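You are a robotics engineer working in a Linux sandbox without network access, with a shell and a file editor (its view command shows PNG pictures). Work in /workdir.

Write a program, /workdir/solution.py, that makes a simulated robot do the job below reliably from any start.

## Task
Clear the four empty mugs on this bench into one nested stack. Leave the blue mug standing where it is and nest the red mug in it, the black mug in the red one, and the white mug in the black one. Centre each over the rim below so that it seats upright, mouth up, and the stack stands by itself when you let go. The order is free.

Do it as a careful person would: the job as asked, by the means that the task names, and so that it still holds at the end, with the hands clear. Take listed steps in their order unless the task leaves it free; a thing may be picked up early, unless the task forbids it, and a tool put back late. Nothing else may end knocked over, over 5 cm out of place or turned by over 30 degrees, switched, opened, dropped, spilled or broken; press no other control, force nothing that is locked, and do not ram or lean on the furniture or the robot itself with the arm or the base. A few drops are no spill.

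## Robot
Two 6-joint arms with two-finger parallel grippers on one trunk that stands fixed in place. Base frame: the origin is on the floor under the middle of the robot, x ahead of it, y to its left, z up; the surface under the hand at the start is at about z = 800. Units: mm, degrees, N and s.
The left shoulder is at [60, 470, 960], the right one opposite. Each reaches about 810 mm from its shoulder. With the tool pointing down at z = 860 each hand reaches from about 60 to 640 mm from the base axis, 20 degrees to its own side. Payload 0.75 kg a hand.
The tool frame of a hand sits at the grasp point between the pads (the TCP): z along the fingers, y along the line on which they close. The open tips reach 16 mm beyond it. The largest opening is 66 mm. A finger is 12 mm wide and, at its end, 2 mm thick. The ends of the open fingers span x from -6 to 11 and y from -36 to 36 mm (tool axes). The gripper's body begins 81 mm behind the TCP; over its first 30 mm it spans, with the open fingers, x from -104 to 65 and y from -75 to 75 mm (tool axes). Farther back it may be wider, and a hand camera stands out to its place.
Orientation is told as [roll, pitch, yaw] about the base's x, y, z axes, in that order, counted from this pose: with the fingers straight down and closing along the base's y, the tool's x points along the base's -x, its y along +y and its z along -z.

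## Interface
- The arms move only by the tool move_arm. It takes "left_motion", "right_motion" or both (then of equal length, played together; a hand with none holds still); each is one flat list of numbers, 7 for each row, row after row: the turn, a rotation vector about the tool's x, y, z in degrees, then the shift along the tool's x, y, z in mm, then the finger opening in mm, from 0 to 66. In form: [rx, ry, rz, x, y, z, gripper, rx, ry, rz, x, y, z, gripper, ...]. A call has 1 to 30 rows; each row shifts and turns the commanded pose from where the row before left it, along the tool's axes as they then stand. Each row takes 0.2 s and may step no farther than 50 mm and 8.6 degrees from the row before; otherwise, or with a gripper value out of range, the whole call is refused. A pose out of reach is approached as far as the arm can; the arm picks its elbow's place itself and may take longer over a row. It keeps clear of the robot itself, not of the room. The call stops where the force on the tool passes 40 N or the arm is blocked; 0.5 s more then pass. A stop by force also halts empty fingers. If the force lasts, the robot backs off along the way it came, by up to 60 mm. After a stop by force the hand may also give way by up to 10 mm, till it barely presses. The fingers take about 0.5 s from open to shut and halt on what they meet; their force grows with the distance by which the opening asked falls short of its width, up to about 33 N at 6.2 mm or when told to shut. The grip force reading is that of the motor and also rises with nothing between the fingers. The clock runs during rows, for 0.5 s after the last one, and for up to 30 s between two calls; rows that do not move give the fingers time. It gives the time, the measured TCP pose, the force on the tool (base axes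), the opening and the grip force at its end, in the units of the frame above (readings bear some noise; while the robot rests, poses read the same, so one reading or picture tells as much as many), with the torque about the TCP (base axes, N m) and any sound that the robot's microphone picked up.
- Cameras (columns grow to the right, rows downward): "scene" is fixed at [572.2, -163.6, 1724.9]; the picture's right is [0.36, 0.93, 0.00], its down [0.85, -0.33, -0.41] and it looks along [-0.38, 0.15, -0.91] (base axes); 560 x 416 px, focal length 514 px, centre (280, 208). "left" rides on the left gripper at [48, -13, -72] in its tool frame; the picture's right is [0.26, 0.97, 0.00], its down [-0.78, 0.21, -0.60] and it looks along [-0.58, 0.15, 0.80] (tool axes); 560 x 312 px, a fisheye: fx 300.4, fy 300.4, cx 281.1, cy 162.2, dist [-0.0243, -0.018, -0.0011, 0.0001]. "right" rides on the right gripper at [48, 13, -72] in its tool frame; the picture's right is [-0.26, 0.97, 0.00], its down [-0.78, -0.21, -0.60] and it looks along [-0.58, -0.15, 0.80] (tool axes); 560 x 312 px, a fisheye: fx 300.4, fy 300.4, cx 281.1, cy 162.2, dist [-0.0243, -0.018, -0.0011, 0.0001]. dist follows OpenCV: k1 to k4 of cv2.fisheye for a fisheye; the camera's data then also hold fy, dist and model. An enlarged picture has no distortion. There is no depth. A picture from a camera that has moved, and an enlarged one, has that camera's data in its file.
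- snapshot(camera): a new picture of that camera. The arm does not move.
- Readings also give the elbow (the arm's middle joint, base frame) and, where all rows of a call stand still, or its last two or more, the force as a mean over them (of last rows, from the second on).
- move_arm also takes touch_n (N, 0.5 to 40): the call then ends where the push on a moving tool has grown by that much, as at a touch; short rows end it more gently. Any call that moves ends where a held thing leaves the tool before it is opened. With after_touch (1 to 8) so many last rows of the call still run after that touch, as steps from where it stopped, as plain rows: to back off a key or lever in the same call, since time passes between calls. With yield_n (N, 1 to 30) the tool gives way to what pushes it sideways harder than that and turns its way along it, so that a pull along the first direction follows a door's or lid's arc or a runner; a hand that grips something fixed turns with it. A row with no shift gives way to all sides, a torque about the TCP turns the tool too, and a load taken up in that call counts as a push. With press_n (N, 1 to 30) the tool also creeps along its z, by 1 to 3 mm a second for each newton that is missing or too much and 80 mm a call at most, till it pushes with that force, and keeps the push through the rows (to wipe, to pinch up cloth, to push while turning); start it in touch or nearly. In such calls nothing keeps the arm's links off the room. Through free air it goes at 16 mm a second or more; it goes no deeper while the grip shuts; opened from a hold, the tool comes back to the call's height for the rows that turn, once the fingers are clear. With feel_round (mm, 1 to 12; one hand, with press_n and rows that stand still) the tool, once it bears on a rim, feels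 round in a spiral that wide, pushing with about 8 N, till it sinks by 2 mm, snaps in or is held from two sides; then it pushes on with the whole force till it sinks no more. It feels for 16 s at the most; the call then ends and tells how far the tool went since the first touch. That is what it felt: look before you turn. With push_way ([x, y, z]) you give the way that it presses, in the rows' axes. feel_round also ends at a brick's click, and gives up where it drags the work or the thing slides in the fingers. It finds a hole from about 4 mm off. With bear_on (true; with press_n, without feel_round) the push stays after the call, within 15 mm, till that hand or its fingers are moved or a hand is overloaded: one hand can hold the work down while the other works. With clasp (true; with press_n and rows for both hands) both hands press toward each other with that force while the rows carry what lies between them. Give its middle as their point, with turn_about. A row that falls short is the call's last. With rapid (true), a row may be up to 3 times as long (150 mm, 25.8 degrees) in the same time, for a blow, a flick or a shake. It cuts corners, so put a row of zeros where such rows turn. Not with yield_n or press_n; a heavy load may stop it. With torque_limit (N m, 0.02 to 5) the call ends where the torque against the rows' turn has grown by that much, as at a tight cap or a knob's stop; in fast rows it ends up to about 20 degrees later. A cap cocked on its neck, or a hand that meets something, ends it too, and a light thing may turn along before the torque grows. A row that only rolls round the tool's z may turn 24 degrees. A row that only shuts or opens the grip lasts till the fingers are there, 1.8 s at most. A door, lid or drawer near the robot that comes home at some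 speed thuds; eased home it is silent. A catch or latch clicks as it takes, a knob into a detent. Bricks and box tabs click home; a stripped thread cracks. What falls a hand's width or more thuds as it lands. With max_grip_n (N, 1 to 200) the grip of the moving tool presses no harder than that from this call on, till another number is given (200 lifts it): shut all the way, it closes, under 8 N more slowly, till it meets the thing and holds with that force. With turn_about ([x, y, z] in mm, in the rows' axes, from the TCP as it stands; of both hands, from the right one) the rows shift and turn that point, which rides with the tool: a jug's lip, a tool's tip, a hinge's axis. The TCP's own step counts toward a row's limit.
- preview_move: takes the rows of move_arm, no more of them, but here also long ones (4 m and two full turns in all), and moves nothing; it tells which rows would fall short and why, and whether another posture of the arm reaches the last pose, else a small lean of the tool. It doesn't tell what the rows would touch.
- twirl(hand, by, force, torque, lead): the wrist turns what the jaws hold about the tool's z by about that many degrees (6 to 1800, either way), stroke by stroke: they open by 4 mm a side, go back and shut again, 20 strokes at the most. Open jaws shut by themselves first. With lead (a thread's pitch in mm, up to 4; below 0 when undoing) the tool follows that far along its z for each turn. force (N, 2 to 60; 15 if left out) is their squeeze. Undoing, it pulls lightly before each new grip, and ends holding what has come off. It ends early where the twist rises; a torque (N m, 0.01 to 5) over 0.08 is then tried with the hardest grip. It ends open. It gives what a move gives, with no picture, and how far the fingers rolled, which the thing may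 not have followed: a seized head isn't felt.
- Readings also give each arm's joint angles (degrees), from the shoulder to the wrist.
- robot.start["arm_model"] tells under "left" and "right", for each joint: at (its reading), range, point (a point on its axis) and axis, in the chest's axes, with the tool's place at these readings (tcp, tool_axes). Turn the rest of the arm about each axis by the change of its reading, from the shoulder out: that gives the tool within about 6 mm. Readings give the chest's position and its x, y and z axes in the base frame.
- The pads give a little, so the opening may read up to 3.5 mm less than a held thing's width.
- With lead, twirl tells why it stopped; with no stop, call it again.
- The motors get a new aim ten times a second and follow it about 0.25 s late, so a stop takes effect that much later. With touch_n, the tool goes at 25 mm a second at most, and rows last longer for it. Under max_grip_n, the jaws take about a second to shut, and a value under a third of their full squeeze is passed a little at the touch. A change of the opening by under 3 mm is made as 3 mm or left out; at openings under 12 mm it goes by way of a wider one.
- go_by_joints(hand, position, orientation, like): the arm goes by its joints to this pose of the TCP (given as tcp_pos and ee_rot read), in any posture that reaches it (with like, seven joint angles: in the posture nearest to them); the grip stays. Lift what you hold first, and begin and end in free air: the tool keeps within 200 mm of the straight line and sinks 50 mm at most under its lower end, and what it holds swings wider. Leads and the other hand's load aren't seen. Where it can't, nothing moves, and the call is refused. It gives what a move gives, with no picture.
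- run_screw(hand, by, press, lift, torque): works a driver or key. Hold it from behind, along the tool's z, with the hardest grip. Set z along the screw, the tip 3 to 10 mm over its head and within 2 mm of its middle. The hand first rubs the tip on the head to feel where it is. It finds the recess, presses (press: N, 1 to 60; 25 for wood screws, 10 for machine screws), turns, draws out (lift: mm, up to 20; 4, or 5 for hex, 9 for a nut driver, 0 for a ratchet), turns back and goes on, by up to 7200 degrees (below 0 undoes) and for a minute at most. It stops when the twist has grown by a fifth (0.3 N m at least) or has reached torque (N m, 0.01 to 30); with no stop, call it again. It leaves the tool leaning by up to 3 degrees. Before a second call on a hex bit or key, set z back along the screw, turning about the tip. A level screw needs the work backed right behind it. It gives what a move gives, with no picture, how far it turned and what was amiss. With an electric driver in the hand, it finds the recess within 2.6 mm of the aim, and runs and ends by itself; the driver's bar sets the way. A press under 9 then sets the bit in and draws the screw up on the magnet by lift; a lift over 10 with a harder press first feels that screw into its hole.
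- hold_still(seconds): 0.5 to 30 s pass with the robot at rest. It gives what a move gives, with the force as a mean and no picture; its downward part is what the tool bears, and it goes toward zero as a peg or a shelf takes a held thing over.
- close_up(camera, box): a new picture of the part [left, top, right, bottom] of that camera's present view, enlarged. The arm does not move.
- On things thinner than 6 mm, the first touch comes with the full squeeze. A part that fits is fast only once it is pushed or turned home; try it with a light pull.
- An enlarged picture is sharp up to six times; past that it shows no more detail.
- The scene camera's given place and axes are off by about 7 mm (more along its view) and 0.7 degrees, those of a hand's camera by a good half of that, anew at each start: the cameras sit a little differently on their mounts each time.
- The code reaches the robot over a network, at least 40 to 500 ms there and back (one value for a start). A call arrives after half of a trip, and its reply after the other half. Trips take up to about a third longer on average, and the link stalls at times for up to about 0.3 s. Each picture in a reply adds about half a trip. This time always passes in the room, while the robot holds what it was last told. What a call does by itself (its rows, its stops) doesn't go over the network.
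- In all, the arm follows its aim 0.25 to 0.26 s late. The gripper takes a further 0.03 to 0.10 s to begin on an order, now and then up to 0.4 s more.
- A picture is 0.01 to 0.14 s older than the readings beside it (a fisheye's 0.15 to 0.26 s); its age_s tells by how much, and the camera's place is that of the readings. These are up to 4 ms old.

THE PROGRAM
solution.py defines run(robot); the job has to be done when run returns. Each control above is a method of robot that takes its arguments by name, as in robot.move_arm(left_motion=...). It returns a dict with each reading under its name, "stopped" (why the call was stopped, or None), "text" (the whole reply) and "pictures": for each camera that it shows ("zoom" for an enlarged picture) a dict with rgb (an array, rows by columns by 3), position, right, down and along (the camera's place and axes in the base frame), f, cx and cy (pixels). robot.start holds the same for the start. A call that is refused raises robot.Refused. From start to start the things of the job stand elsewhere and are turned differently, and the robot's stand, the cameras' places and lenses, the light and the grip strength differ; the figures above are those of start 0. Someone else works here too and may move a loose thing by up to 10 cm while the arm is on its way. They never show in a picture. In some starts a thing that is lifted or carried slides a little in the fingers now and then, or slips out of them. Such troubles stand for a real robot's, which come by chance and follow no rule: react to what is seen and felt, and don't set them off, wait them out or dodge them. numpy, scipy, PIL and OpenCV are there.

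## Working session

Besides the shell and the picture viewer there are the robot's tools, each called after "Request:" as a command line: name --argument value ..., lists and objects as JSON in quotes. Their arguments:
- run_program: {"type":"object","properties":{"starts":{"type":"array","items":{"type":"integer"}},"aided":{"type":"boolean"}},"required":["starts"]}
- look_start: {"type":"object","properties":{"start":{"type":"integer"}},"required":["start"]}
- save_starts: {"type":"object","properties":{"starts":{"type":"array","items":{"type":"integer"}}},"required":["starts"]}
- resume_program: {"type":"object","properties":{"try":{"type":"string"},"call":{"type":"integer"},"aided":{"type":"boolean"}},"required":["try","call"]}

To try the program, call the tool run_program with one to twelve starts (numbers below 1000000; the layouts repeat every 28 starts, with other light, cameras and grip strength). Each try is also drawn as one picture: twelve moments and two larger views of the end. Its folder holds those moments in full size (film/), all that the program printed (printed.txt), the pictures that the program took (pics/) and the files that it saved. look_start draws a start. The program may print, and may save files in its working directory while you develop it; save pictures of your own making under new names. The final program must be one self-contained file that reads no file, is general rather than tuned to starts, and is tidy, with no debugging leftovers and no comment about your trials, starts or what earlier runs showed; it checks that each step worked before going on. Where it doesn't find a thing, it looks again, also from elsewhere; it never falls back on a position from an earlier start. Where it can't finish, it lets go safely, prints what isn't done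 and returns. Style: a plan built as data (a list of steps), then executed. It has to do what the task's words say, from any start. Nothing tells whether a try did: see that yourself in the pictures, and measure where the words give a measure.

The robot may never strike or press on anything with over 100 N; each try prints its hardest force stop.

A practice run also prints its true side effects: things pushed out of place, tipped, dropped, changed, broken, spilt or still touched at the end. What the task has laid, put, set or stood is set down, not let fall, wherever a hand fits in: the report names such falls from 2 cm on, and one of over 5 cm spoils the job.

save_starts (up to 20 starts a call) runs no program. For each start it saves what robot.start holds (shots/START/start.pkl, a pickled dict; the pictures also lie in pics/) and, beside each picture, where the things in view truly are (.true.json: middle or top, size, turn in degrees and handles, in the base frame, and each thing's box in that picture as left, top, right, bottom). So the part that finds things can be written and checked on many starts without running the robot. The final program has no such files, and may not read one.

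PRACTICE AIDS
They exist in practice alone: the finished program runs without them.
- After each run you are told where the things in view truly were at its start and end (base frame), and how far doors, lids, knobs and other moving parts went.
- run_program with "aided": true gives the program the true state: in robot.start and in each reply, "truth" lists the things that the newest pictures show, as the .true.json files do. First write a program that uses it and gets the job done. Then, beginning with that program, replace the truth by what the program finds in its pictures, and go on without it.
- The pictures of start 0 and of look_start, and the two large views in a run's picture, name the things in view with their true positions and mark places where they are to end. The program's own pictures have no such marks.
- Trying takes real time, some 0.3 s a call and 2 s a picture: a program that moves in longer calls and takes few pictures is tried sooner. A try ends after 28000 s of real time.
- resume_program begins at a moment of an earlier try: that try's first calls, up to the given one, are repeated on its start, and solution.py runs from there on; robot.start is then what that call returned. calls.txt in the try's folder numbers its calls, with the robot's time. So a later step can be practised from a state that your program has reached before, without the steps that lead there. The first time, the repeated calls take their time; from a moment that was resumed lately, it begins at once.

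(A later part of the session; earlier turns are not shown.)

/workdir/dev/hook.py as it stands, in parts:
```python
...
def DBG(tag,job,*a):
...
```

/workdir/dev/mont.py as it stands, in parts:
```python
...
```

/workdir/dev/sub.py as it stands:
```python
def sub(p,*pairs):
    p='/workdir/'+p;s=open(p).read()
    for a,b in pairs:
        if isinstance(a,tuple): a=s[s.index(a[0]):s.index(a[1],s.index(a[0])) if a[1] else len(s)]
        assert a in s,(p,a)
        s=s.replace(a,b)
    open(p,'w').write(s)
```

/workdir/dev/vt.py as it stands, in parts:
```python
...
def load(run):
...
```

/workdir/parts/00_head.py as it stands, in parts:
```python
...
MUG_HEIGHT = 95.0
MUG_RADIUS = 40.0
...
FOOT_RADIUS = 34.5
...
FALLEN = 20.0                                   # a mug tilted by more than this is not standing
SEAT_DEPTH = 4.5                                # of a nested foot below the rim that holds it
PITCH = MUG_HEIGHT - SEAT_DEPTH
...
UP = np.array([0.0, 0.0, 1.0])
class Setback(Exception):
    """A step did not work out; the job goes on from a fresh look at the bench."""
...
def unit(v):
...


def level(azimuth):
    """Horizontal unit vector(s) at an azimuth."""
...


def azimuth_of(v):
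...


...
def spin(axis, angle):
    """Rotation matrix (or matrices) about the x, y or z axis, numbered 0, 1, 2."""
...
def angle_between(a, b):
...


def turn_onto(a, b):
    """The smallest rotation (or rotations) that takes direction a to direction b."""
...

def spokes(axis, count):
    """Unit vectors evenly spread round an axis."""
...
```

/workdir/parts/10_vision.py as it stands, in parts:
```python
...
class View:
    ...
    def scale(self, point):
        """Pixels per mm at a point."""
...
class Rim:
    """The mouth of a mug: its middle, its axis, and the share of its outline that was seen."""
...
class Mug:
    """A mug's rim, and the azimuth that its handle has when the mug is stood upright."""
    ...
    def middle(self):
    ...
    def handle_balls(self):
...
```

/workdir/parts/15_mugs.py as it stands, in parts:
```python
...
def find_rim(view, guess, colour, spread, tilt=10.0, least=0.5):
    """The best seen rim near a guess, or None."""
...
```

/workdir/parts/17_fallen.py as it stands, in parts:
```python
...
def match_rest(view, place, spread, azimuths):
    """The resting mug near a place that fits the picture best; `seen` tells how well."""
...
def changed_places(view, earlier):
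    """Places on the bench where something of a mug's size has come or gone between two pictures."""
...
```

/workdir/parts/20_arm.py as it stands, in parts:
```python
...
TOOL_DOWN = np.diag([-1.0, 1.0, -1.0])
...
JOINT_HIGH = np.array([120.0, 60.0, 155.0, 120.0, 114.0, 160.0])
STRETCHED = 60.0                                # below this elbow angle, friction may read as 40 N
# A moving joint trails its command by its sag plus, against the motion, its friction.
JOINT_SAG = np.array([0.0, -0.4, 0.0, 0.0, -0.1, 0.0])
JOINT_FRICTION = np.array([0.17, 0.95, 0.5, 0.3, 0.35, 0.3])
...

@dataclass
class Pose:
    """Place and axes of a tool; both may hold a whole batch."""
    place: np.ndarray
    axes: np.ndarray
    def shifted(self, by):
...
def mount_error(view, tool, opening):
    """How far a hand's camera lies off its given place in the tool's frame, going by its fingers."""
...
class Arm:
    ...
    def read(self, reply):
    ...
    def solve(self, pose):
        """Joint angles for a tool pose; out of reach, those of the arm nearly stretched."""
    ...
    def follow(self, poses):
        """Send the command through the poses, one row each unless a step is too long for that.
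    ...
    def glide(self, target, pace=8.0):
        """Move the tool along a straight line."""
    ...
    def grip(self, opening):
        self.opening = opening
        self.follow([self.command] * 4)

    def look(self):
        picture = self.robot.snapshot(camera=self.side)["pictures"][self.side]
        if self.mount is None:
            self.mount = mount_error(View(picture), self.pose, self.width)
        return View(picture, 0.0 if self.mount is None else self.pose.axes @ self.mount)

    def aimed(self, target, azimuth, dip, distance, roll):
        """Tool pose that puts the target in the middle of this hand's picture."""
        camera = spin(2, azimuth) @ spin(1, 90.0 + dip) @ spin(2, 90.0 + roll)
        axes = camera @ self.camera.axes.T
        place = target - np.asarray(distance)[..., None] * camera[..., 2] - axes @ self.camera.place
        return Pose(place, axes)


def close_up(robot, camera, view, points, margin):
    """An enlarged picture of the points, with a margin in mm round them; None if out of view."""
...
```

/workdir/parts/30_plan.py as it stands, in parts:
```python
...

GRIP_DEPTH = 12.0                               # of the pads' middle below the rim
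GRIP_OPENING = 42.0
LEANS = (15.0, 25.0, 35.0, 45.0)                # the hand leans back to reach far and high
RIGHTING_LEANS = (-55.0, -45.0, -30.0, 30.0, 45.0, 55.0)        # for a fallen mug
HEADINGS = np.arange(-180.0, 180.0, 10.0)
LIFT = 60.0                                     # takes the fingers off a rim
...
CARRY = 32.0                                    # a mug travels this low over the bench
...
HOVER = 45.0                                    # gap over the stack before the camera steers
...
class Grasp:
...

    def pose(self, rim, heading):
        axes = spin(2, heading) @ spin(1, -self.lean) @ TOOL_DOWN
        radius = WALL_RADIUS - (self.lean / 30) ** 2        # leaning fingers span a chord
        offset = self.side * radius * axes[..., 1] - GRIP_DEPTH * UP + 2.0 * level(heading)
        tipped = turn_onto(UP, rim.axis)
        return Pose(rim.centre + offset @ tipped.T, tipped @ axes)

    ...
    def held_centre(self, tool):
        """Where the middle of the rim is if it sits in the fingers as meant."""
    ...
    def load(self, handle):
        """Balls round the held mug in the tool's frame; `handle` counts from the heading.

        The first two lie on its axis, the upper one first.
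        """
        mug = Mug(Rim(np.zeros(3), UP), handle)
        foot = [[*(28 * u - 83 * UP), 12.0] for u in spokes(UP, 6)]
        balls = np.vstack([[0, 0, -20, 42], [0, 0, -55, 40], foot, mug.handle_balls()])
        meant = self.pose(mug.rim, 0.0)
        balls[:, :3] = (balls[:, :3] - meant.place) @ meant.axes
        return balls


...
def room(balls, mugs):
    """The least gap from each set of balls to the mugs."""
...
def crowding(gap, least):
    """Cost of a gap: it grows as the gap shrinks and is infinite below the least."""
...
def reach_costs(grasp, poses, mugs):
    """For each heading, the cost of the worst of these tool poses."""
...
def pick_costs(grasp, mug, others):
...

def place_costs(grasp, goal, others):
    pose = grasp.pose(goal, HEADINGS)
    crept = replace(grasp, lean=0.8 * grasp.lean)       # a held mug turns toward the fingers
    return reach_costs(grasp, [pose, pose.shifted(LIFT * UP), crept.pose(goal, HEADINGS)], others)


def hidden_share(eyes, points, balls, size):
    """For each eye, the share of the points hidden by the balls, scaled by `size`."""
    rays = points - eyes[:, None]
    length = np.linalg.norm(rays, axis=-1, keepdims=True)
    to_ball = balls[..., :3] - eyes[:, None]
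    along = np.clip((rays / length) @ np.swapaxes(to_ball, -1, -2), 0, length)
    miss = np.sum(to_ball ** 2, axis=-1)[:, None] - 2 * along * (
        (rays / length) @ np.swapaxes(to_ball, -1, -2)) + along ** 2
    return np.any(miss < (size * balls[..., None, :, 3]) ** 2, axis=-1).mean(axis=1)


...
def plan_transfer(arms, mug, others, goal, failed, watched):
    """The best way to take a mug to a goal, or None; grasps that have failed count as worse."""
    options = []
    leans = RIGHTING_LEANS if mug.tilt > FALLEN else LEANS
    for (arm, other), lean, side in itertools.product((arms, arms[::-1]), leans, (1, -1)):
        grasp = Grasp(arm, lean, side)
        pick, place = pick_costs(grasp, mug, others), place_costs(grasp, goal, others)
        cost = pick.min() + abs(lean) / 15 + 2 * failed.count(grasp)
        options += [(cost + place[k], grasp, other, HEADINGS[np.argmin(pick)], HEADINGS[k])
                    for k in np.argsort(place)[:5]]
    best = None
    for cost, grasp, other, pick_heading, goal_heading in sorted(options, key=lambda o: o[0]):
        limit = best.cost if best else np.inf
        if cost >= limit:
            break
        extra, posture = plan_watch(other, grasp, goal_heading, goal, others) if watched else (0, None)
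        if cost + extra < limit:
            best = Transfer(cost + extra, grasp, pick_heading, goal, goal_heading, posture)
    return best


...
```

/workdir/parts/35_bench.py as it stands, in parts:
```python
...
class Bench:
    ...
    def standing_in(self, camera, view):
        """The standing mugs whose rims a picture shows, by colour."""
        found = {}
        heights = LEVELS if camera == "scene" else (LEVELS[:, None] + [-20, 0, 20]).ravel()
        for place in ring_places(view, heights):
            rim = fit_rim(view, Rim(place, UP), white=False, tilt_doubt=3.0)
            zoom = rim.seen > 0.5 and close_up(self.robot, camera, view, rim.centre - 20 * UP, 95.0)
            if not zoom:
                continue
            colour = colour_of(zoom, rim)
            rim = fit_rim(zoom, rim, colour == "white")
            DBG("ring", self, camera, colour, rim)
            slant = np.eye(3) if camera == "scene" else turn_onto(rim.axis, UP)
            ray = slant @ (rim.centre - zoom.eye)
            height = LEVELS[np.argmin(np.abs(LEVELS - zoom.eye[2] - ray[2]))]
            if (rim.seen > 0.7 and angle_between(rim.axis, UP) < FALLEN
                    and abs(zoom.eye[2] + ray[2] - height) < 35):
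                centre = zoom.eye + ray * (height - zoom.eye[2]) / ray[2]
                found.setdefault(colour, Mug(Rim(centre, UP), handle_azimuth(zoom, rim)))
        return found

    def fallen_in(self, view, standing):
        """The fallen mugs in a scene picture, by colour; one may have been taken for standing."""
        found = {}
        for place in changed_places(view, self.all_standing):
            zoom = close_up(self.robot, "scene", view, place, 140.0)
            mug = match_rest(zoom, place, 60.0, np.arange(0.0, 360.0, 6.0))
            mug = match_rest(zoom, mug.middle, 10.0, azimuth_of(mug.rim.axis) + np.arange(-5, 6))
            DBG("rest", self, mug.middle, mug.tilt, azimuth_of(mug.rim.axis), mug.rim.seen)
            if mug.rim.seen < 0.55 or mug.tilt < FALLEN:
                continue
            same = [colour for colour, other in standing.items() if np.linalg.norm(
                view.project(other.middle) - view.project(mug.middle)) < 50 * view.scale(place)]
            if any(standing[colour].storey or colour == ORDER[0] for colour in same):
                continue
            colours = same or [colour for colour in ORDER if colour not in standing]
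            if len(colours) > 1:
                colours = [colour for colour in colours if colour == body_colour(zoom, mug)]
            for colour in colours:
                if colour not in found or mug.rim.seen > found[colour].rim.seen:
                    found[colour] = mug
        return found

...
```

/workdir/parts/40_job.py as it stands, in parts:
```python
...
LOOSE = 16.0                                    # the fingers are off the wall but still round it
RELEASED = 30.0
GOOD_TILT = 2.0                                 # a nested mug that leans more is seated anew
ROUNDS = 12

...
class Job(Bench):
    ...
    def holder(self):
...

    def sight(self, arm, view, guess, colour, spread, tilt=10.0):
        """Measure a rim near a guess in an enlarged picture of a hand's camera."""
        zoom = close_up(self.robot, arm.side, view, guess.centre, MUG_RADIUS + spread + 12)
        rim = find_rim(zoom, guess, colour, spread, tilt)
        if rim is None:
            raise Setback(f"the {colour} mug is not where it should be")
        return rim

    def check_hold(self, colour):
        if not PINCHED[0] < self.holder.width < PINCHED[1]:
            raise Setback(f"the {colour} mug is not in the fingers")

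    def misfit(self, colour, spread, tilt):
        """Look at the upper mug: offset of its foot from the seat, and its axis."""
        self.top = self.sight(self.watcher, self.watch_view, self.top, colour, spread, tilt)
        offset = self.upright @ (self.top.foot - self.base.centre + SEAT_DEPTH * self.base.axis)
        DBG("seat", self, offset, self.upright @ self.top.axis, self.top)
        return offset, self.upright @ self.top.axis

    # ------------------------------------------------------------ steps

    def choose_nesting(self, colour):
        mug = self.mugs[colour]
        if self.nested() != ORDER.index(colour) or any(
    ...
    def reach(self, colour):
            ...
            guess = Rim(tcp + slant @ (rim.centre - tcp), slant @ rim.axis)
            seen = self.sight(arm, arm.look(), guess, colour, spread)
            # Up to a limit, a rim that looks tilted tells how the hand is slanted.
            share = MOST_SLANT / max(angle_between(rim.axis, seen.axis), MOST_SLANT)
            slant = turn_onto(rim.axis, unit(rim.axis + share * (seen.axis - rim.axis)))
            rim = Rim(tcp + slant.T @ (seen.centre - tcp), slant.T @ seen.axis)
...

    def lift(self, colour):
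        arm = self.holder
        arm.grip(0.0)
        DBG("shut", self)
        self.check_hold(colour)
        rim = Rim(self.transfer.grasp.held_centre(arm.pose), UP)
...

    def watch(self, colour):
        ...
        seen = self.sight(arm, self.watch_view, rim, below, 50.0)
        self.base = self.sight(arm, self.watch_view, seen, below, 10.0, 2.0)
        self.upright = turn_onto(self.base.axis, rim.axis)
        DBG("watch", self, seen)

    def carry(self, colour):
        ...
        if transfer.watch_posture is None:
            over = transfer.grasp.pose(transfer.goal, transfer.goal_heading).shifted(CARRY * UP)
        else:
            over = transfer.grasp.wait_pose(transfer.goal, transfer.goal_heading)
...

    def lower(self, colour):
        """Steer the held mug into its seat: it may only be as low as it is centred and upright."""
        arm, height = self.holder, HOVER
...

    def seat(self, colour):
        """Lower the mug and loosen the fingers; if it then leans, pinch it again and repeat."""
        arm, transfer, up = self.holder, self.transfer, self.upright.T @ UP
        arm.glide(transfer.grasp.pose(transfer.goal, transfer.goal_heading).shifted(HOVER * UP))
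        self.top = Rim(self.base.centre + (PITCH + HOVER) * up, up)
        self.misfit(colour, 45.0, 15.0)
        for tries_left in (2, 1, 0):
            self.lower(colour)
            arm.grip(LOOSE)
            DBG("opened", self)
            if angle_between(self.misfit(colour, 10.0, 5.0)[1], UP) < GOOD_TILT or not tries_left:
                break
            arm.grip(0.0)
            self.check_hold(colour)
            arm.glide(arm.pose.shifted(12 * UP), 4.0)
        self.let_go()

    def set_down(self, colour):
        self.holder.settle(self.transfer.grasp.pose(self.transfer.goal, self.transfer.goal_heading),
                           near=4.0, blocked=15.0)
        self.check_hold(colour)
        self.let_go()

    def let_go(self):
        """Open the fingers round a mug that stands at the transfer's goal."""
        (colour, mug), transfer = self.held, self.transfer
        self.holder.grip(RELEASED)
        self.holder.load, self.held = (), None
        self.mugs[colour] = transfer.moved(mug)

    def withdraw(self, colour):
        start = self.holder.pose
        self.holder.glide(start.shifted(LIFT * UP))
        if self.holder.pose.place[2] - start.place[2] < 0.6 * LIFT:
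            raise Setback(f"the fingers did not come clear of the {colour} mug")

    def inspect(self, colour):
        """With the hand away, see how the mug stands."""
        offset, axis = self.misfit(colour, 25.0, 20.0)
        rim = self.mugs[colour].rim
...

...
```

```bash
cd /workdir; grep -v "survey\|approach\|poised" runs/021_start15/dbg.txt | cut -c1-170
```

```text
 16  25.1 down 0.6169459201018044 tcp [419.2 161.6 864.7] w41.9 F[ 4. -4.  7.]
 19  25.1 down [419.2 161.6 864.7] 41.9 [440. 143. 847.] 0 145.0
 23  28.1 shut [418.8 161.9 863.5] 9.0 [446. 141. 849.] 2 147.0
 25  30.6 lift [416.4 164.1 888.4] 9.0 [443. 142. 874.] 3 147.0
 27  33.0 [0, 0, 150] [ 417.8  160.6 1013.2] 9.0 [ 443.  137. 1000.] 2 146.0
 29  35.6 [0, 0, 300] [ 420.4  161.8 1160.3] 8.6 [ 443.  139. 1144.] 6 145.0
 31  37.7 [-100, 60, 300] [ 316.2  224.7 1168.5] 8.6 [ 338.  201. 1152.] 5 146.0
 33  40.3 [-100, 60, 150] [ 319.5  222.8 1008.6] 8.6 [341. 201. 990.] 9 147.0
 35  42.5 [-60, 120, 60] [358.6 279.5 923.2] 8.3 [381. 261. 904.] 12 147.0
 37  44.8 [0, 0, 32] [421.1 162.3 895.2] 8.3 [442. 143. 875.] 12 146.0
 40  44.8 end [421.1 162.3 895.2] 8.3 [443. 143. 875.] 12 146.0
 42  47.6 put [421.  159.7 874.7] 8.6 [443. 140. 856.] 10 147.0
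 45  52.9 off [419.5 161.5 952.3] 42.2 [437. 139. 847.] 0 153.0
 61  82.2 down 1.3427304153744042 tcp [415.1 153.3 856.6] w41.9 F[ 2. -6.  7.]
 64  82.2 down [415.1 153.3 856.6] 41.9 [437. 139. 847.] 0 153.0
 68  84.7 shut [415.6 154.5 855.6] 8.0 [443. 137. 849.] 2 155.0
 70  87.3 lift [414.4 154.7 887.8] 8.0 [441. 137. 882.] 2 154.0
 72  89.4 [0, 0, 150] [ 416.4  156.1 1006.5] 8.3 [435. 140. 982.] 24 154.0
 74  91.8 [0, 0, 300] [ 415.9  154.1 1150.5] 8.3 [ 434.  138. 1125.] 24 153.0
 76  94.0 [-100, 60, 300] [ 314.3  216.6 1162. ] 8.3 [ 330.  199. 1137.] 24 153.0
 78  96.5 [-100, 60, 150] [ 315.9  212.5 1000.8] 8.3 [331. 198. 972.] 29 154.0
 80  98.7 [-60, 120, 60] [355.5 275.6 916.1] 8.3 [374. 263. 888.] 28 155.0
 82 101.1 [0, 0, 32] [418.4 151.9 893.1] 8.3 [436. 139. 865.] 28 155.0
 85 101.1 end [418.4 151.9 893.1] 8.3 [436. 139. 865.] 28 155.0
 87 104.1 put [413.  153.5 854.9] 8.0 [440. 136. 849.] 2 154.0
 90 109.3 off [416.3 156.4 947.3] 41.9 [439. 136. 847.] 0 154.0
109 140.7 down 1.8194469726053608 tcp [416.3 149.  863.5] w41.9 F[ 2. -5.  7.]
112 140.7 down [416.3 149.  863.5] 41.9 [439. 136. 847.] 0 154.0
116 143.4 shut [416.1 149.5 862.4] 8.3 [441. 135. 848.] 1 157.0
118 145.9 lift [414.8 151.6 887.2] 8.3 [440. 136. 874.] 1 157.0
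120 148.3 [0, 0, 150] [ 415.9  150.3 1013.7] 12.2 [411. 147. 961.] 68 155.0
122 150.7 [0, 0, 300] [ 416.4  148.6 1156.3] 12.2 [ 411.  145. 1104.] 68 156.0
124 152.9 [-100, 60, 300] [ 314.4  213.3 1169.1] 12.2 [ 308.  208. 1116.] 66 154.0
126 155.4 [-100, 60, 150] [ 318.3  210.1 1007.4] 12.2 [311. 207. 953.] 69 156.0
128 157.6 [-60, 120, 60] [356.7 267.8 922.6] 12.2 [353. 266. 870.] 67 156.0
130 160.0 [0, 0, 32] [418.8 147.4 903.2] 12.2 [400. 158. 857.] 89 -122.0
133 160.0 end [418.8 147.4 903.2] 12.2 [400. 158. 857.] 89 -121.0
```

```bash
cd /workdir
cat > /tmp/t.py <<'E'
exec(open('/workdir/dev/vt.py').read())
rows=[]
for r in glob.glob('runs/01[346]_*'):
    L=pickle.load(open(r+'/log.pkl','rb'))
    for n,k,rep in L[1:]:
        if n=='move_arm':
            s=list(k)[0].split('_')[0];rows.append((rep[s+'_joint angles'][3],np.linalg.norm(rep[s+'_ft_force']),bool(rep['stopped'] and 'force' in rep['stopped']),rep[s+'_tcp_pos'][2]))
R=np.array(rows);R=R[R[:,3]>1000]
for a in range(20,80,5):
    m=(R[:,0]>=a)&(R[:,0]<a+5)
    if m.any(): print(a,m.sum(),np.percentile(R[m,1],[50,90,100]).round(),int(R[m,2].sum()))
E
python3 /tmp/t.py; grep -A12 "^ *[0-9]* *[0-9.]* choose" runs/016_start16/dbg.txt | head -24 | cut -c1-170
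```

```text
20 9 [27. 30. 30.] 0
25 1 [22. 22. 22.] 0
30 6 [34. 38. 39.] 0
35 6 [33. 38. 38.] 2
40 10 [33. 37. 38.] 0
45 28 [28. 34. 36.] 0
50 9 [31. 32. 34.] 0
55 31 [26. 30. 31.] 0
60 34 [25. 27. 29.] 0
65 36 [22. 25. 29.] 0
70 43 [21. 24. 25.] 0
75 56 [20. 24. 24.] 0
  7   7.5 choose left 15.0 1 -100.0 20.0 goal [360.  60. 895.] cost1.6
 10  17.4 approach seen0.52 skew [ 0.6 -2.3] centre [324.8 214.4 894.2] move [-19.8   9.1  -1.4] 
 13  20.0 approach seen0.78 skew [ 0.2 -0.8] centre [325.7 217.9 895.4] move [1.3 2.1 1.3] 
 14  22.9 poised 1.5035725538832772 tcp [362.1 208.3 922.4] w42.1 F[ 3. -1.  6.]
 15  24.9 down 0.6561124194051026 tcp [362.7 209.2 882.9] w42.1 F[ 3. -2.  6.]
 16  26.8 shut tcp [362.8 208.9 882.6] w5.3 F[ 2. -2.  9.]
 17  28.8 lifted tcp [363.5 211.4 915.3] w4.8 F[  1.   0. -10.]
 18  35.8 carried err [-3.  -1.5 -2.3] tcp [346.1  94.4 912.7] w3.5 F[-10.  17.  -3.]
 21  40.6 SETBACK the left arm fell short tcp [352.2  91.1 908.9] w29.4 F[0. 0. 5.]
 29  49.4 ring scene white [ 405.  -376.5  893.9] 0.87
 30  49.4 rest [354.3 142.8 839. ] 90.0 -5.0 0.12181183695793152 
 31  49.4 rest [373.6  41.  847.5] 0.0 0.0 0.8370147347450256 
 32  49.4 rest [519.4  25.7 847.5] 0.0 0.0 0.633455753326416 
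--
 33  49.4 choose right 25.0 1 80.0 90.0 goal [ 401.6 -150.5  985.5] cost6.7
 36  64.4 approach seen0.91 skew [-1.4  2.9] centre [355.1  56.2 886.9] move [-17.5  13.   -9.6] 
 39  67.1 approach seen0.81 skew [-1.5  3. ] centre [356.2  56.6 887.9] move [-0.4  2.1  1.8] 
 40  70.3 poised 1.001933957530552 tcp [319.4  65.6 913.4] w42.1 F[-10. -23.  -2.]
 41  72.3 down 1.3922570717857885 tcp [321.3  65.4 875.4] w42.1 F[-0.  2.  6.]
 42  74.1 shut tcp [320.9  65.2 874.1] w4.8 F[-3. -5.  4.]
 44  77.5 lifted tcp [321.2  66.  914.1] w4.6 F[  2.   5. -10.]
 45  82.5 carried err [-1.7 -3.2  4.8] tcp [ 322.6 -189.2 1023.3] w4.4 F[13. 11.  3.]
 51  92.6 watch seen0.98 0.99 [ 388.4 -146.7  903.4] [ 388.3 -146.6  903.5] [-0.7  1.4] [-0.6  1.4]
 53  96.8 seat off [15.3 -2.4 45.2] tilt [-0.8 -5. ] seen0.83 tcp [ 363.8 -147.9 1009.6] w4.4 F[-16. -11.  -9.]  T:(399 -143 1031 t6)
```

```bash
cd /workdir; python3 - <<'E'
import pickle,numpy as np
L=pickle.load(open('runs/016_start16/log.pkl','rb'))
C=[e for e in L[1:] if not e[0].startswith('note')]
np.set_printoptions(precision=1,suppress=True,linewidth=200)
for n in range(18,24):
    name,k,r=C[n-1];print(n,name,r.get('left_joint angles'),r.get('left_tcp_pos'),r['text'][:230].replace('\n',' ') if n in(19,20,21,22) else '')
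print(np.array(C[19][1].get('left_motion',[])).reshape(-1,7))
print(L[0][2]['arm_model']['left']['range'])
E
```

```text
18 move_arm [58.8, 24.5, 0.0, 85.5, -15.7, 68.1, 84.0] [346.1, 94.4, 912.7] 
19 move_arm [58.7, 24.1, 0.0, 87.3, -17.1, 63.8, 85.9] [352.2, 91.0, 908.4] time_s: 37.6 left_tcp_pos: [352.2, 91.0, 908.4] left_ee_rot: [-2.7, -16.2, 20.7] left_ft_force: [-2.5, -5.7, 31.3] left_moment: [0.47, 0.41, 0.11] left_width: 3.5 left_gripper_force: 32.8 left_joint angles: [58.7, 24.1, 0.0, 87.3,
20 move_arm [58.7, 24.1, 0.0, 87.3, -17.1, 64.0, 86.0] [352.2, 91.1, 908.9] time_s: 39.6 left_tcp_pos: [352.2, 91.1, 908.9] left_ee_rot: [-2.7, -16.1, 20.8] left_ft_force: [-3.9, 7.2, -1.0] left_mean force: [-4.6, 7.51, -2.34] left_moment: [-0.21, -0.19, -0.09] left_width: 29.4 left_gripper_force: 0.0 lef
21 go_by_joints [58.7, 24.3, 0.0, 87.2, -17.1, 64.0, 85.9] [351.9, 91.2, 906.7] time_s: 40.6 left_tcp_pos: [351.9, 91.2, 906.7] left_ee_rot: [-2.4, -16.1, 20.7] left_ft_force: [0.4, 0.2, 5.0] left_moment: [0.03, -0.09, -0.05] left_width: 29.4 left_gripper_force: 0.0 left_joint angles: [58.7, 24.3, 0.0, 87.2, 
22 move_arm [58.7, 24.4, 0.0, 87.3, -17.0, 64.0, 85.9] [351.7, 91.5, 906.1] time_s: 42.4 left_tcp_pos: [351.7, 91.5, 906.1] left_ee_rot: [-2.3, -16.1, 20.7] left_ft_force: [-0.6, 0.5, 4.1] left_mean force: [-0.38, 0.49, 4.11] left_moment: [0.05, -0.02, -0.06] left_width: 29.4 left_gripper_force: 0.1 left_
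23 move_arm [59.6, 23.9, 0.0, 82.0, -15.9, 73.1, 84.5] [343.0, 91.3, 935.3] 
[[ 0.  0.  0.  0.  0.  0. 30.]
 [ 0.  0.  0.  0.  0.  0. 30.]
 [ 0.  0.  0.  0.  0.  0. 30.]
 [ 0.  0.  0.  0.  0.  0. 30.]]
[[-175.0, 175.0], [-104.0, 70.0], [0.0, 0.0], [2.0, 178.0], [-175.0, 175.0], [-105.0, 126.0], [-175.0, 175.0]]
```

```bash
cd /workdir; python3 - <<'E'
import pickle,numpy as np,glob
L=pickle.load(open('runs/016_start16/log.pkl','rb'))
C=[e for e in L[1:] if not e[0].startswith('note')]
for n in (19,20): print([l for l in C[n-1][2]['text'].split('\n') if not l.startswith(('left_','right_','chest','time'))])
for r in sorted(glob.glob('runs/01[2346]_*')):
    L=pickle.load(open(r+'/log.pkl','rb'))
    C=[e for e in L[1:] if not e[0].startswith('note')]
    for i,(n,k,rep) in enumerate(C):
        if 'out of reach' in rep.get('text',''): print(r[5:],i+1,[l[:260] for l in rep['text'].split('\n') if 'out of reach' in l])
E
ls runs/016_start16/film
```

```text
["left joints allow a turn about the tool's z of: [260.0, -90.0]"]
["left hand out of reach, approached as far as the arm can: row 1 (row 1: the arm can't take that pose from this posture; short by 0.0 mm and 3.0 degrees)", "left joints allow a turn about the tool's z of: [260.0, -90.0]"]
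012_start2 115 ["right hand out of reach, approached as far as the arm can: row 1 (row 1: the arm can't take that pose from this posture; short by 0.0 mm and 3.0 degrees)"]
012_start4 260 ['left hand out of reach, approached as far as the arm can: row 1 (row 1: the arm is stretched; short by 18.0 mm and 4.0 degrees)']
012_start4 264 ['left hand out of reach, approached as far as the arm can: row 20 (row 20: joint 5 at its end (1 is at the shoulder); short by 42.0 mm and 7.0 degrees)']
012_start4 265 ['left hand out of reach, approached as far as the arm can: row 1 (row 1: joint 5 at its end (1 is at the shoulder); short by 11.0 mm and 2.0 degrees)']
013_start16 44 ['left hand out of reach, approached as far as the arm can: row 1 (row 1: the arm would meet the other arm; short by 16.0 mm and 2.0 degrees)']
016_start16 20 ["left hand out of reach, approached as far as the arm can: row 1 (row 1: the arm can't take that pose from this posture; short by 0.0 mm and 3.0 degrees)"]
00_0s.png
01_17s.png
02_42s.png
03_56s.png
04_76s.png
05_103s.png
06_123s.png
07_148s.png
08_179s.png
09_204s.png
10_257s.png
11_274s.png
```

```bash
cd /workdir; python3 - <<'E'
import cv2,numpy as np
im=cv2.imread('runs/016_start16/film/02_42s.png');print(im.shape)
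h,w=im.shape[:2];im=im[int(h*.35):int(h*.95),int(w*.3):int(w*.85)]
cv2.imwrite('/tmp/m.png',cv2.resize((255*(im/255.)**.6).astype(np.uint8),None,fx=2.5,fy=2.5,interpolation=cv2.INTER_CUBIC))
E
sed -n 1,3p runs/016_start16/dbg.txt | cut -c1-330; grep survey runs/016_start16/dbg.txt | sed -n 2p | cut -c1-330
```

```text
(400, 640, 3)
  7   7.5 ring scene white [ 405.  -376.5  893.8] 0.88
  7   7.5 survey red [345 207 895] h240 t0 blue [ 402 -150  895] h12 t0 black [486  28 895] h174 t0 white [ 405 -376  895] h334 t0  T:(327 222 894 t0) (385 -138 894 t0) (471 42 894 t0) (391 -364 894 t0)
  7   7.5 choose left 15.0 1 -100.0 20.0 goal [360.  60. 895.] cost1.6
 33  49.4 survey red [373  42 895] h352 t0 blue [ 402 -150  895] h12 t0 black [518  28 895] h162 t0 white [ 405 -376  895] h334 t0  T:(356 56 894 t0) (504 41 894 t0)
```

View /tmp/m.png

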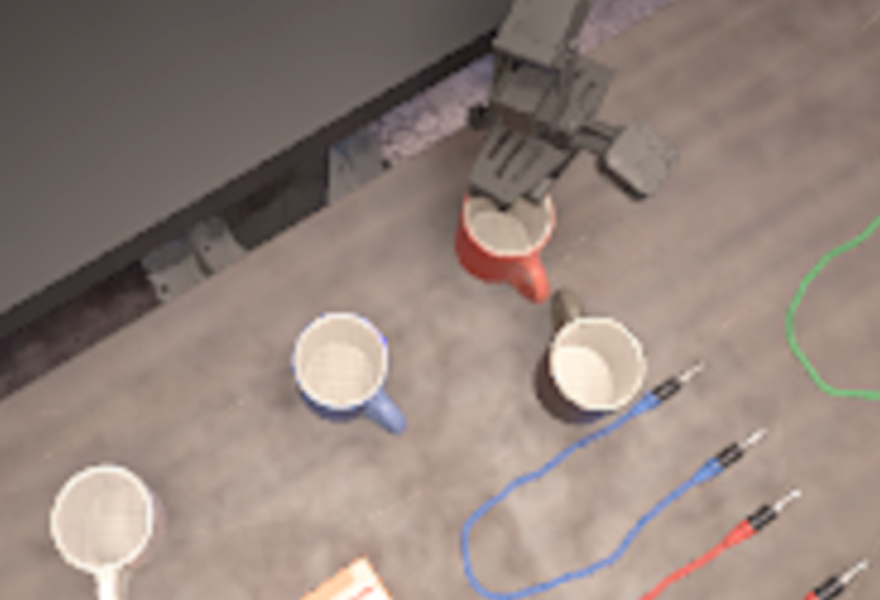

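```bash
cd /workdir
python3 - <<'E'
exec(open('/workdir/dev/sub.py').read())
sub('parts/30_plan.py',
('''GRIP_DEPTH = 12.0                               # of the pads' middle below the rim
''','''# By the hand's lean: how far the TCP lies ahead of the mug's axis, aside of it and below the rim.
# A leaning finger spans a chord of the mouth, which has to be short and centred.
PINCHES = {-45: (-3.5, 35.2, 6.5), -30: (-3.5, 36.0, 12.0), 15: (5.0, 37.3, 12.0),
           25: (5.0, 36.8, 12.0), 35: (6.5, 36.0, 10.5), 45: (7.5, 35.2, 8.0), 55: (6.0, 35.2, 2.0)}
'''),
('(-55.0, -45.0, -30.0, 30.0, 45.0, 55.0)        # for a fallen mug\n','''(-45.0, -30.0, 25.0, 35.0, 45.0, 55.0)         # for a fallen mug
SETTLED_LEAN = 20.0                             # a mug that slides turns till no more lean is left
'''),
(('''    def pose(self, rim, heading):
        axes = spin(2, heading)''','''        tipped = turn_onto(UP, rim.axis)
        return Pose(rim.centre + offset'''),'''    def slid(self, share):
        """The grasp when the mug has turned in the fingers by a share of what it may."""
        settled = np.clip(self.lean, -SETTLED_LEAN, SETTLED_LEAN)
        return replace(self, lean=self.lean + share * (settled - self.lean))

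    def pose(self, rim, heading):
        axes = spin(2, heading) @ spin(1, -self.lean) @ TOOL_DOWN
        ahead, aside, depth = (np.interp(self.lean, list(PINCHES), column)
                               for column in zip(*PINCHES.values()))
        offset = ahead * level(heading) + self.side * aside * axes[..., 1] - depth * UP
'''),
(('''        """Balls round the held mug in the tool's frame''','''

@dataclass
class Transfer'''),'''        """Balls round the held mug in the tool's frame, as gripped and as it may slide.

        The first two lie on its axis, the upper one first; `handle` counts from the heading.
        """
        mug = Mug(Rim(np.zeros(3), UP), handle)
        foot = [[*(28 * u - 83 * UP), 12.0] for u in spokes(UP, 6)]
        balls = np.vstack([[0, 0, -20, 42], [0, 0, -55, 40], foot, mug.handle_balls()])
        tools = (grasp.pose(mug.rim, 0.0) for grasp in (self, self.slid(1.0)))
        return np.vstack([np.hstack([(balls[:, :3] - tool.place) @ tool.axes, balls[:, 3:]])
                          for tool in tools])
'''),
(('def place_costs','def hidden_share'),'''def place_costs(grasp, goal, others, handle):
    """For each heading, the cost of standing a mug at a goal; `handle` counts from the heading."""
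    pose = grasp.pose(goal, HEADINGS)
    poses = [pose, pose.shifted(LIFT * UP), grasp.slid(0.4).pose(goal, HEADINGS)]
    handles = np.array([Mug(goal, heading + handle).handle_balls() for heading in HEADINGS])
    beside = [mug for mug in others if mug.middle[2] > goal.foot[2]]
    return reach_costs(grasp, poses, others) + crowding(room(handles, beside), 20.0)


'''),
('''        pick, place = pick_costs(grasp, mug, others), place_costs(grasp, goal, others)
''','''        pick = pick_costs(grasp, mug, others)
        pick_heading = HEADINGS[np.argmin(pick)]
        place = place_costs(grasp, goal, others, mug.handle - pick_heading)
'''),
('''other, HEADINGS[np.argmin(pick)], HEADINGS[k])''','other, pick_heading, HEADINGS[k])'))
sub('parts/20_arm.py',
('''        self.opening = opening
        self.follow([self.command] * 4)
''','''        self.opening = opening
        still = [0.0] * 6 + [opening]
        reply = self.robot.move_arm(**{f"{self.side}_motion": still * 4})
        self.read(reply)
        if reply["stopped"]:
            self.command = self.pose
            raise Setback(f"the {self.side} hand was stopped ({reply['stopped']})")

    def lean_into_reach(self, pose, pivot):
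        """Lean a pose back about a point as far as the arm needs; also returns that angle."""
        for angle in range(30):
            axes = pose.axes @ spin(1, -angle)
            leaned = Pose(pivot + axes @ pose.axes.T @ (pose.place - pivot), axes)
            if self.solve(leaned)[2] > LEAST_FOLD:
                break
        return leaned, angle
'''),
('''friction may read as 40 N
''','''friction may read as 40 N
LEAST_FOLD = 47.0                               # below this one, it often does
'''))
sub('parts/40_job.py',
(('    def misfit(self','    # ------------------------------------------------------------ steps'),'''    def misfit(self, colour, spreads=((10.0, 5.0), (45.0, 25.0))):
        """Look at the upper mug, wider if need be: offset of its foot from the seat, and its axis."""
        for spread in spreads:
            if rim := self.sight(self.watcher, self.watch_view, self.top, colour, *spread):
                self.top = rim
                offset = self.upright @ (rim.foot - self.base.centre + SEAT_DEPTH * self.base.axis)
                DBG("seat", self, offset, self.upright @ self.top.axis, self.top)
                return offset, self.upright @ rim.axis
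        raise Setback(f"the {colour} mug is not to be seen over the stack")

    def steer(self, pose):
        """Move the hand that holds a mug, and with it the place where its rim is expected."""
        arm, before = self.holder, self.holder.pose
        arm.glide(pose, 4.0)
        centre, turn = self.transfer.grasp.held_centre(before), arm.pose.axes @ before.axes.T
        moved = arm.pose.place + turn @ (centre - before.place) - centre
        self.top = Rim(self.top.centre + self.upright.T @ moved,
                       self.upright.T @ turn @ self.upright @ self.top.axis)

    def lower(self, colour):
        """Steer the held mug into its seat: it may only be as low as it is centred and upright.

        One that has turned in the fingers may be out of reach when upright.  It is then set on
        the near edge of its foot; the angle by which it leans is returned.
        """
        arm, height, slope, aim, due = self.holder, HOVER, 0, UP, 0.0
        for _ in range(25):
            offset, axis = self.misfit(colour)
            miss = offset - due
            gap, error = miss[2], np.linalg.norm(miss[:2]) + 0.7 * angle_between(axis, aim)
            if error < 3.5 and gap < (5.0 if height < 2 else 3.4):
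                return slope
            if gap < SEAT_DEPTH:                # no pushing sideways against the lower rim
                height = 1.5 if error < 3.5 else 9.0
                target = arm.pose.shifted((height - gap) * UP)
            else:
                height = (25.0 if error > 8 else 13.0 if error > 3
                          else 7.5 if error > 1.5 or gap > 11 else 0.6)
                foot = self.transfer.grasp.held_centre(arm.pose) - MUG_HEIGHT * axis
                goal, turn = foot + height * UP - offset, turn_onto(axis, UP)
                erect = Pose(goal + turn @ (arm.pose.place - foot), turn @ arm.pose.axes)
                ahead = FOOT_RADIUS * unit(np.cross(erect.axes[:, 1], UP))
                target, slope = arm.lean_into_reach(erect, goal - ahead)
                tipped = target.axes @ erect.axes.T
                aim, due = tipped @ UP, tipped @ ahead - ahead
            self.steer(target)
            self.check_hold(colour)
        raise Setback(f"the {colour} mug does not go into its seat")

    def renew_lean(self, colour, gripped, lean):
        """Take the open fingers after a mug that has settled, and lean the hand back by more."""
        arm, before = self.holder, self.holder.pose
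        centre = self.transfer.grasp.held_centre(before)
        for _ in range(2):
            axis = self.upright @ self.top.axis
            turn = turn_onto(self.upright @ gripped.axis, axis)
            place = centre + self.upright @ (self.top.centre - gripped.centre) + turn @ (
                before.place - centre)
            arm.glide(Pose(place - 3 * axis, turn @ before.axes @ spin(1, -lean)), 4.0)
            self.misfit(colour)

'''),
(('    def sight(self','    def check_hold'),'''    def sight(self, arm, view, guess, colour, spread, tilt=10.0):
        """The rim near a guess in an enlarged picture of a hand's camera, or None."""
        zoom = close_up(self.robot, arm.side, view, guess.centre, MUG_RADIUS + spread + 12)
        return find_rim(zoom, guess, colour, spread, tilt)

'''),
('''            seen = self.sight(arm, arm.look(), guess, colour, spread)
''','''            seen = self.sight(arm, arm.look(), guess, colour, spread)
            if seen is None:
                raise Setback(f"the {colour} mug is not where it was")
'''),
('''        self.base = self.sight(arm, self.watch_view, seen, below, 10.0, 2.0)
''','''        self.base = seen and self.sight(arm, self.watch_view, seen, below, 10.0, 2.0)
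        if self.base is None:
            raise Setback("the stack is not where it was")
'''),
('''            over = transfer.grasp.pose(transfer.goal, transfer.goal_heading).shifted(CARRY * UP)
''','''            over = transfer.grasp.slid(0.5).pose(transfer.goal, transfer.goal_heading)
            over = over.shifted(CARRY * UP)
'''),
(('    def lower(self, colour):\n        """Steer the held mug into its seat: it may only be as low as it is centred and upright."""','    def let_go'),'''    def seat(self, colour):
        """Lower the mug and loosen the fingers; if it then leans, pinch it again and repeat."""
        arm, transfer = self.holder, self.transfer
        grasp, heading = transfer.grasp, transfer.goal_heading
        arm.glide(grasp.pose(transfer.goal, heading).shifted(HOVER * UP))
        axis = arm.pose.axes @ grasp.slid(0.5).pose(transfer.goal, heading).axes[2]
        self.top = Rim(self.base.centre + (PITCH + HOVER) * self.upright[2], axis @ self.upright)
        self.misfit(colour, [(45.0, 25.0)])
        for tries_left in (3, 2, 1, 0):
            slope, gripped = self.lower(colour), self.top
            arm.grip(LOOSE if slope < GOOD_SLOPE else GRIP_OPENING)
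            DBG("opened", self, slope)
            if angle_between(self.misfit(colour)[1], UP) < GOOD_TILT or not tries_left:
                break
            if slope >= GOOD_SLOPE:
                self.renew_lean(colour, gripped, slope + 4.0)
            arm.grip(0.0)
            self.check_hold(colour)
            self.steer(arm.pose.shifted(12 * self.upright @ self.top.axis))
        self.let_go()

    def set_down(self, colour):
        """Lower the mug step by step until the bench bears it."""
        arm, transfer = self.holder, self.transfer
        goal = transfer.grasp.slid(0.5).pose(transfer.goal, transfer.goal_heading)
        while (height := arm.pose.place[2] - goal.place[2]) > -12:
            arm.glide(goal.shifted((height - 7) * UP))
            DBG("step", self, height)
            if arm.pose.place[2] - goal.place[2] > height - 2.5 and height < CARRY - 6:
                break
        self.check_hold(colour)
        self.let_go()

'''),
('''        self.holder.grip(RELEASED)
        self.holder.load, self.held''','''        self.holder.grip(max(self.holder.opening, RELEASED))
        self.holder.load, self.held'''),
('''        start = self.holder.pose
        self.holder.glide(start.shifted(LIFT * UP))
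        if self.holder.pose.place[2] - start.place[2] < 0.6 * LIFT:''','''        arm = self.holder
        raised = arm.pose.shifted(LIFT * UP)
        arm.glide(arm.lean_into_reach(raised, raised.place)[0])
        if raised.place[2] - arm.pose.place[2] > 0.4 * LIFT:'''),
('self.misfit(colour, 25.0, 20.0)','self.misfit(colour)'),
('''ROUNDS = 12''','''GOOD_SLOPE = 3.0                                # one set down steeper than this needs a new grip
ROUNDS = 12'''))
sub('parts/35_bench.py',
(('''        found = {}
        for place in changed_places''','''            same = [colour'''),'''        matches = []
        for place in changed_places(view, self.all_standing):
            zoom = close_up(self.robot, "scene", view, place, 140.0)
            mug = match_rest(zoom, place, 60.0, np.arange(0.0, 360.0, 6.0))
            mug = match_rest(zoom, mug.middle, 10.0, azimuth_of(mug.rim.axis) + np.arange(-5, 6))
            DBG("rest", self, mug.middle, mug.tilt, azimuth_of(mug.rim.axis), mug.rim.seen)
            matches.append((mug, zoom))
        found = {}
        for mug, zoom in matches:
            if mug.rim.seen < 0.55 or mug.tilt < FALLEN or any(
                    other.rim.seen > mug.rim.seen and np.linalg.norm(other.middle - mug.middle) < 60
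                    for other, _ in matches):
                continue
'''),
('< 50 * view.scale(place)]','< 50 * view.scale(mug.middle)]'))
E
dev/build.sh; python3 dev/plantest.py up 0 28 | cut -c1-200
```

```text
0  | l35+1 c7 f85/68 | r25-1 c7 f79/86 | r35-1 c7 f117/76 gap[32 75] 20s
1  | l15+1 c6 f96/69 | l35-1 c7 f77/77 | r45-1 c10 f120/65 gap[32 77] 19s
2  | l15+1 c6 f118/72 | r35-1 c10 f57/66 | SHIFT[500 -40] r25-1 c3 f103/65 | l45+1 c14 f50/71 gap[24 78] 21s
3  | l35+1 c7 f97/70 | l45+1 c9 f65/67 | r35-1 c8 f112/74 gap[35 85] 20s
4  | l15+1 c5 f113/93 | l35+1 c8 f67/96 | SHIFT[ 360 -100] r15-1 c1 f100/98 | l45-1 c10 f54/88 gap[32 78] 21s
5  | l15+1 c6 f96/74 | l35+1 c8 f60/81 | r45-1 c9 f95/69 gap[32 77] 18s
6  | r25-1 c7 f72/103 | r25-1 c7 f70/92 | r35-1 c7 f118/85 gap[32 84] 13s
7  | l15+1 c6 f129/82 | l25+1 c7 f76/78 | SHIFT[460   0] r45-1 c5 f91/74 | l45+1 c11 f58/80 gap[23 78] 19s
8  | l35+1 c8 f123/70 | l45+1 c8 f107/68 | r45-1 c8 f114/75 gap[19 85] 12s
9  | l35+1 c7 f100/76 | r25-1 c6 f77/91 | r35-1 c7 f121/81 gap[32 85] 20s
10  | l15+1 c6 f107/103 | l25+1 c6 f73/94 | SHIFT[440   0] r25-1 c3 f94/69 | l45-1 c9 f65/97 gap[32 78] 17s
11  | l35+1 c7 f105/67 | l45-1 c9 f89/65 | r45+1 c9 f107/66 gap[35 80] 13s
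12  | l25+1 c7 f95/66 | r25-1 c7 f70/86 | r45+1 c8 f119/87 gap[32 61] 15s
13  | l25+1 c6 f93/76 | l35+1 c7 f72/73 | r45-1 c8 f121/81 gap[32 59] 17s
14  | l25+1 c6 f112/71 | r15-1 c6 f73/81 | r35-1 c7 f111/81 gap[32 76] 18s
15  | l25+1 c6 f84/69 | r35-1 c11 f60/74 | r45+1 c9 f108/66 gap[32 80] 15s
16  | SHIFT[340  80] l15-1 c2 f101/98 | r25+1 c7 f64/96 | r35-1 c9 f59/94 | r35-1 c8 f127/76 gap[22 54] 10s
17  | l35+1 c7 f96/69 | l45+1 c8 f87/65 | r35+1 c8 f113/82 gap[35 65] 14s
18  | l35+1 c7 f110/75 | l45+1 c8 f76/72 | r45-1 c8 f105/77 gap[35 81] 17s
19  | l25+1 c6 f115/76 | l35+1 c8 f69/72 | r45+1 c8 f97/79 gap[31 79] 17s
20  | l35+1 c7 f100/74 | r15-1 c6 f79/78 | r35-1 c7 f107/78 gap[32 78] 18s
21  | l35+1 c7 f98/69 | l45+1 c9 f67/67 | r45-1 c8 f107/78 gap[34 35] 13s
22  | l25+1 c6 f96/74 | r25-1 c7 f82/80 | r45-1 c8 f107/82 gap[32 79] 17s
23  | l25+1 c6 f127/76 | r25-1 c7 f65/75 | r45-1 c8 f97/77 gap[32 79] 18s
24  | l25+1 c6 f113/69 | l45-1 c8 f96/77 | r45-1 c8 f101/82 gap[32 80] 14s
25  | l25+1 c6 f106/70 | l45+1 c9 f63/78 | r45-1 c8 f103/74 gap[32 57] 14s
26  | r15+1 c6 f70/101 | r25-1 c7 f70/96 | r35-1 c7 f116/86 gap[32 83] 18s
27  | l15+1 c6 f133/86 | r45-1 c8 f77/74 | SHIFT[ 360 -140] r15+1 c1 f113/103 | l45-1 c11 f52/82 gap[27 79] 16s
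```

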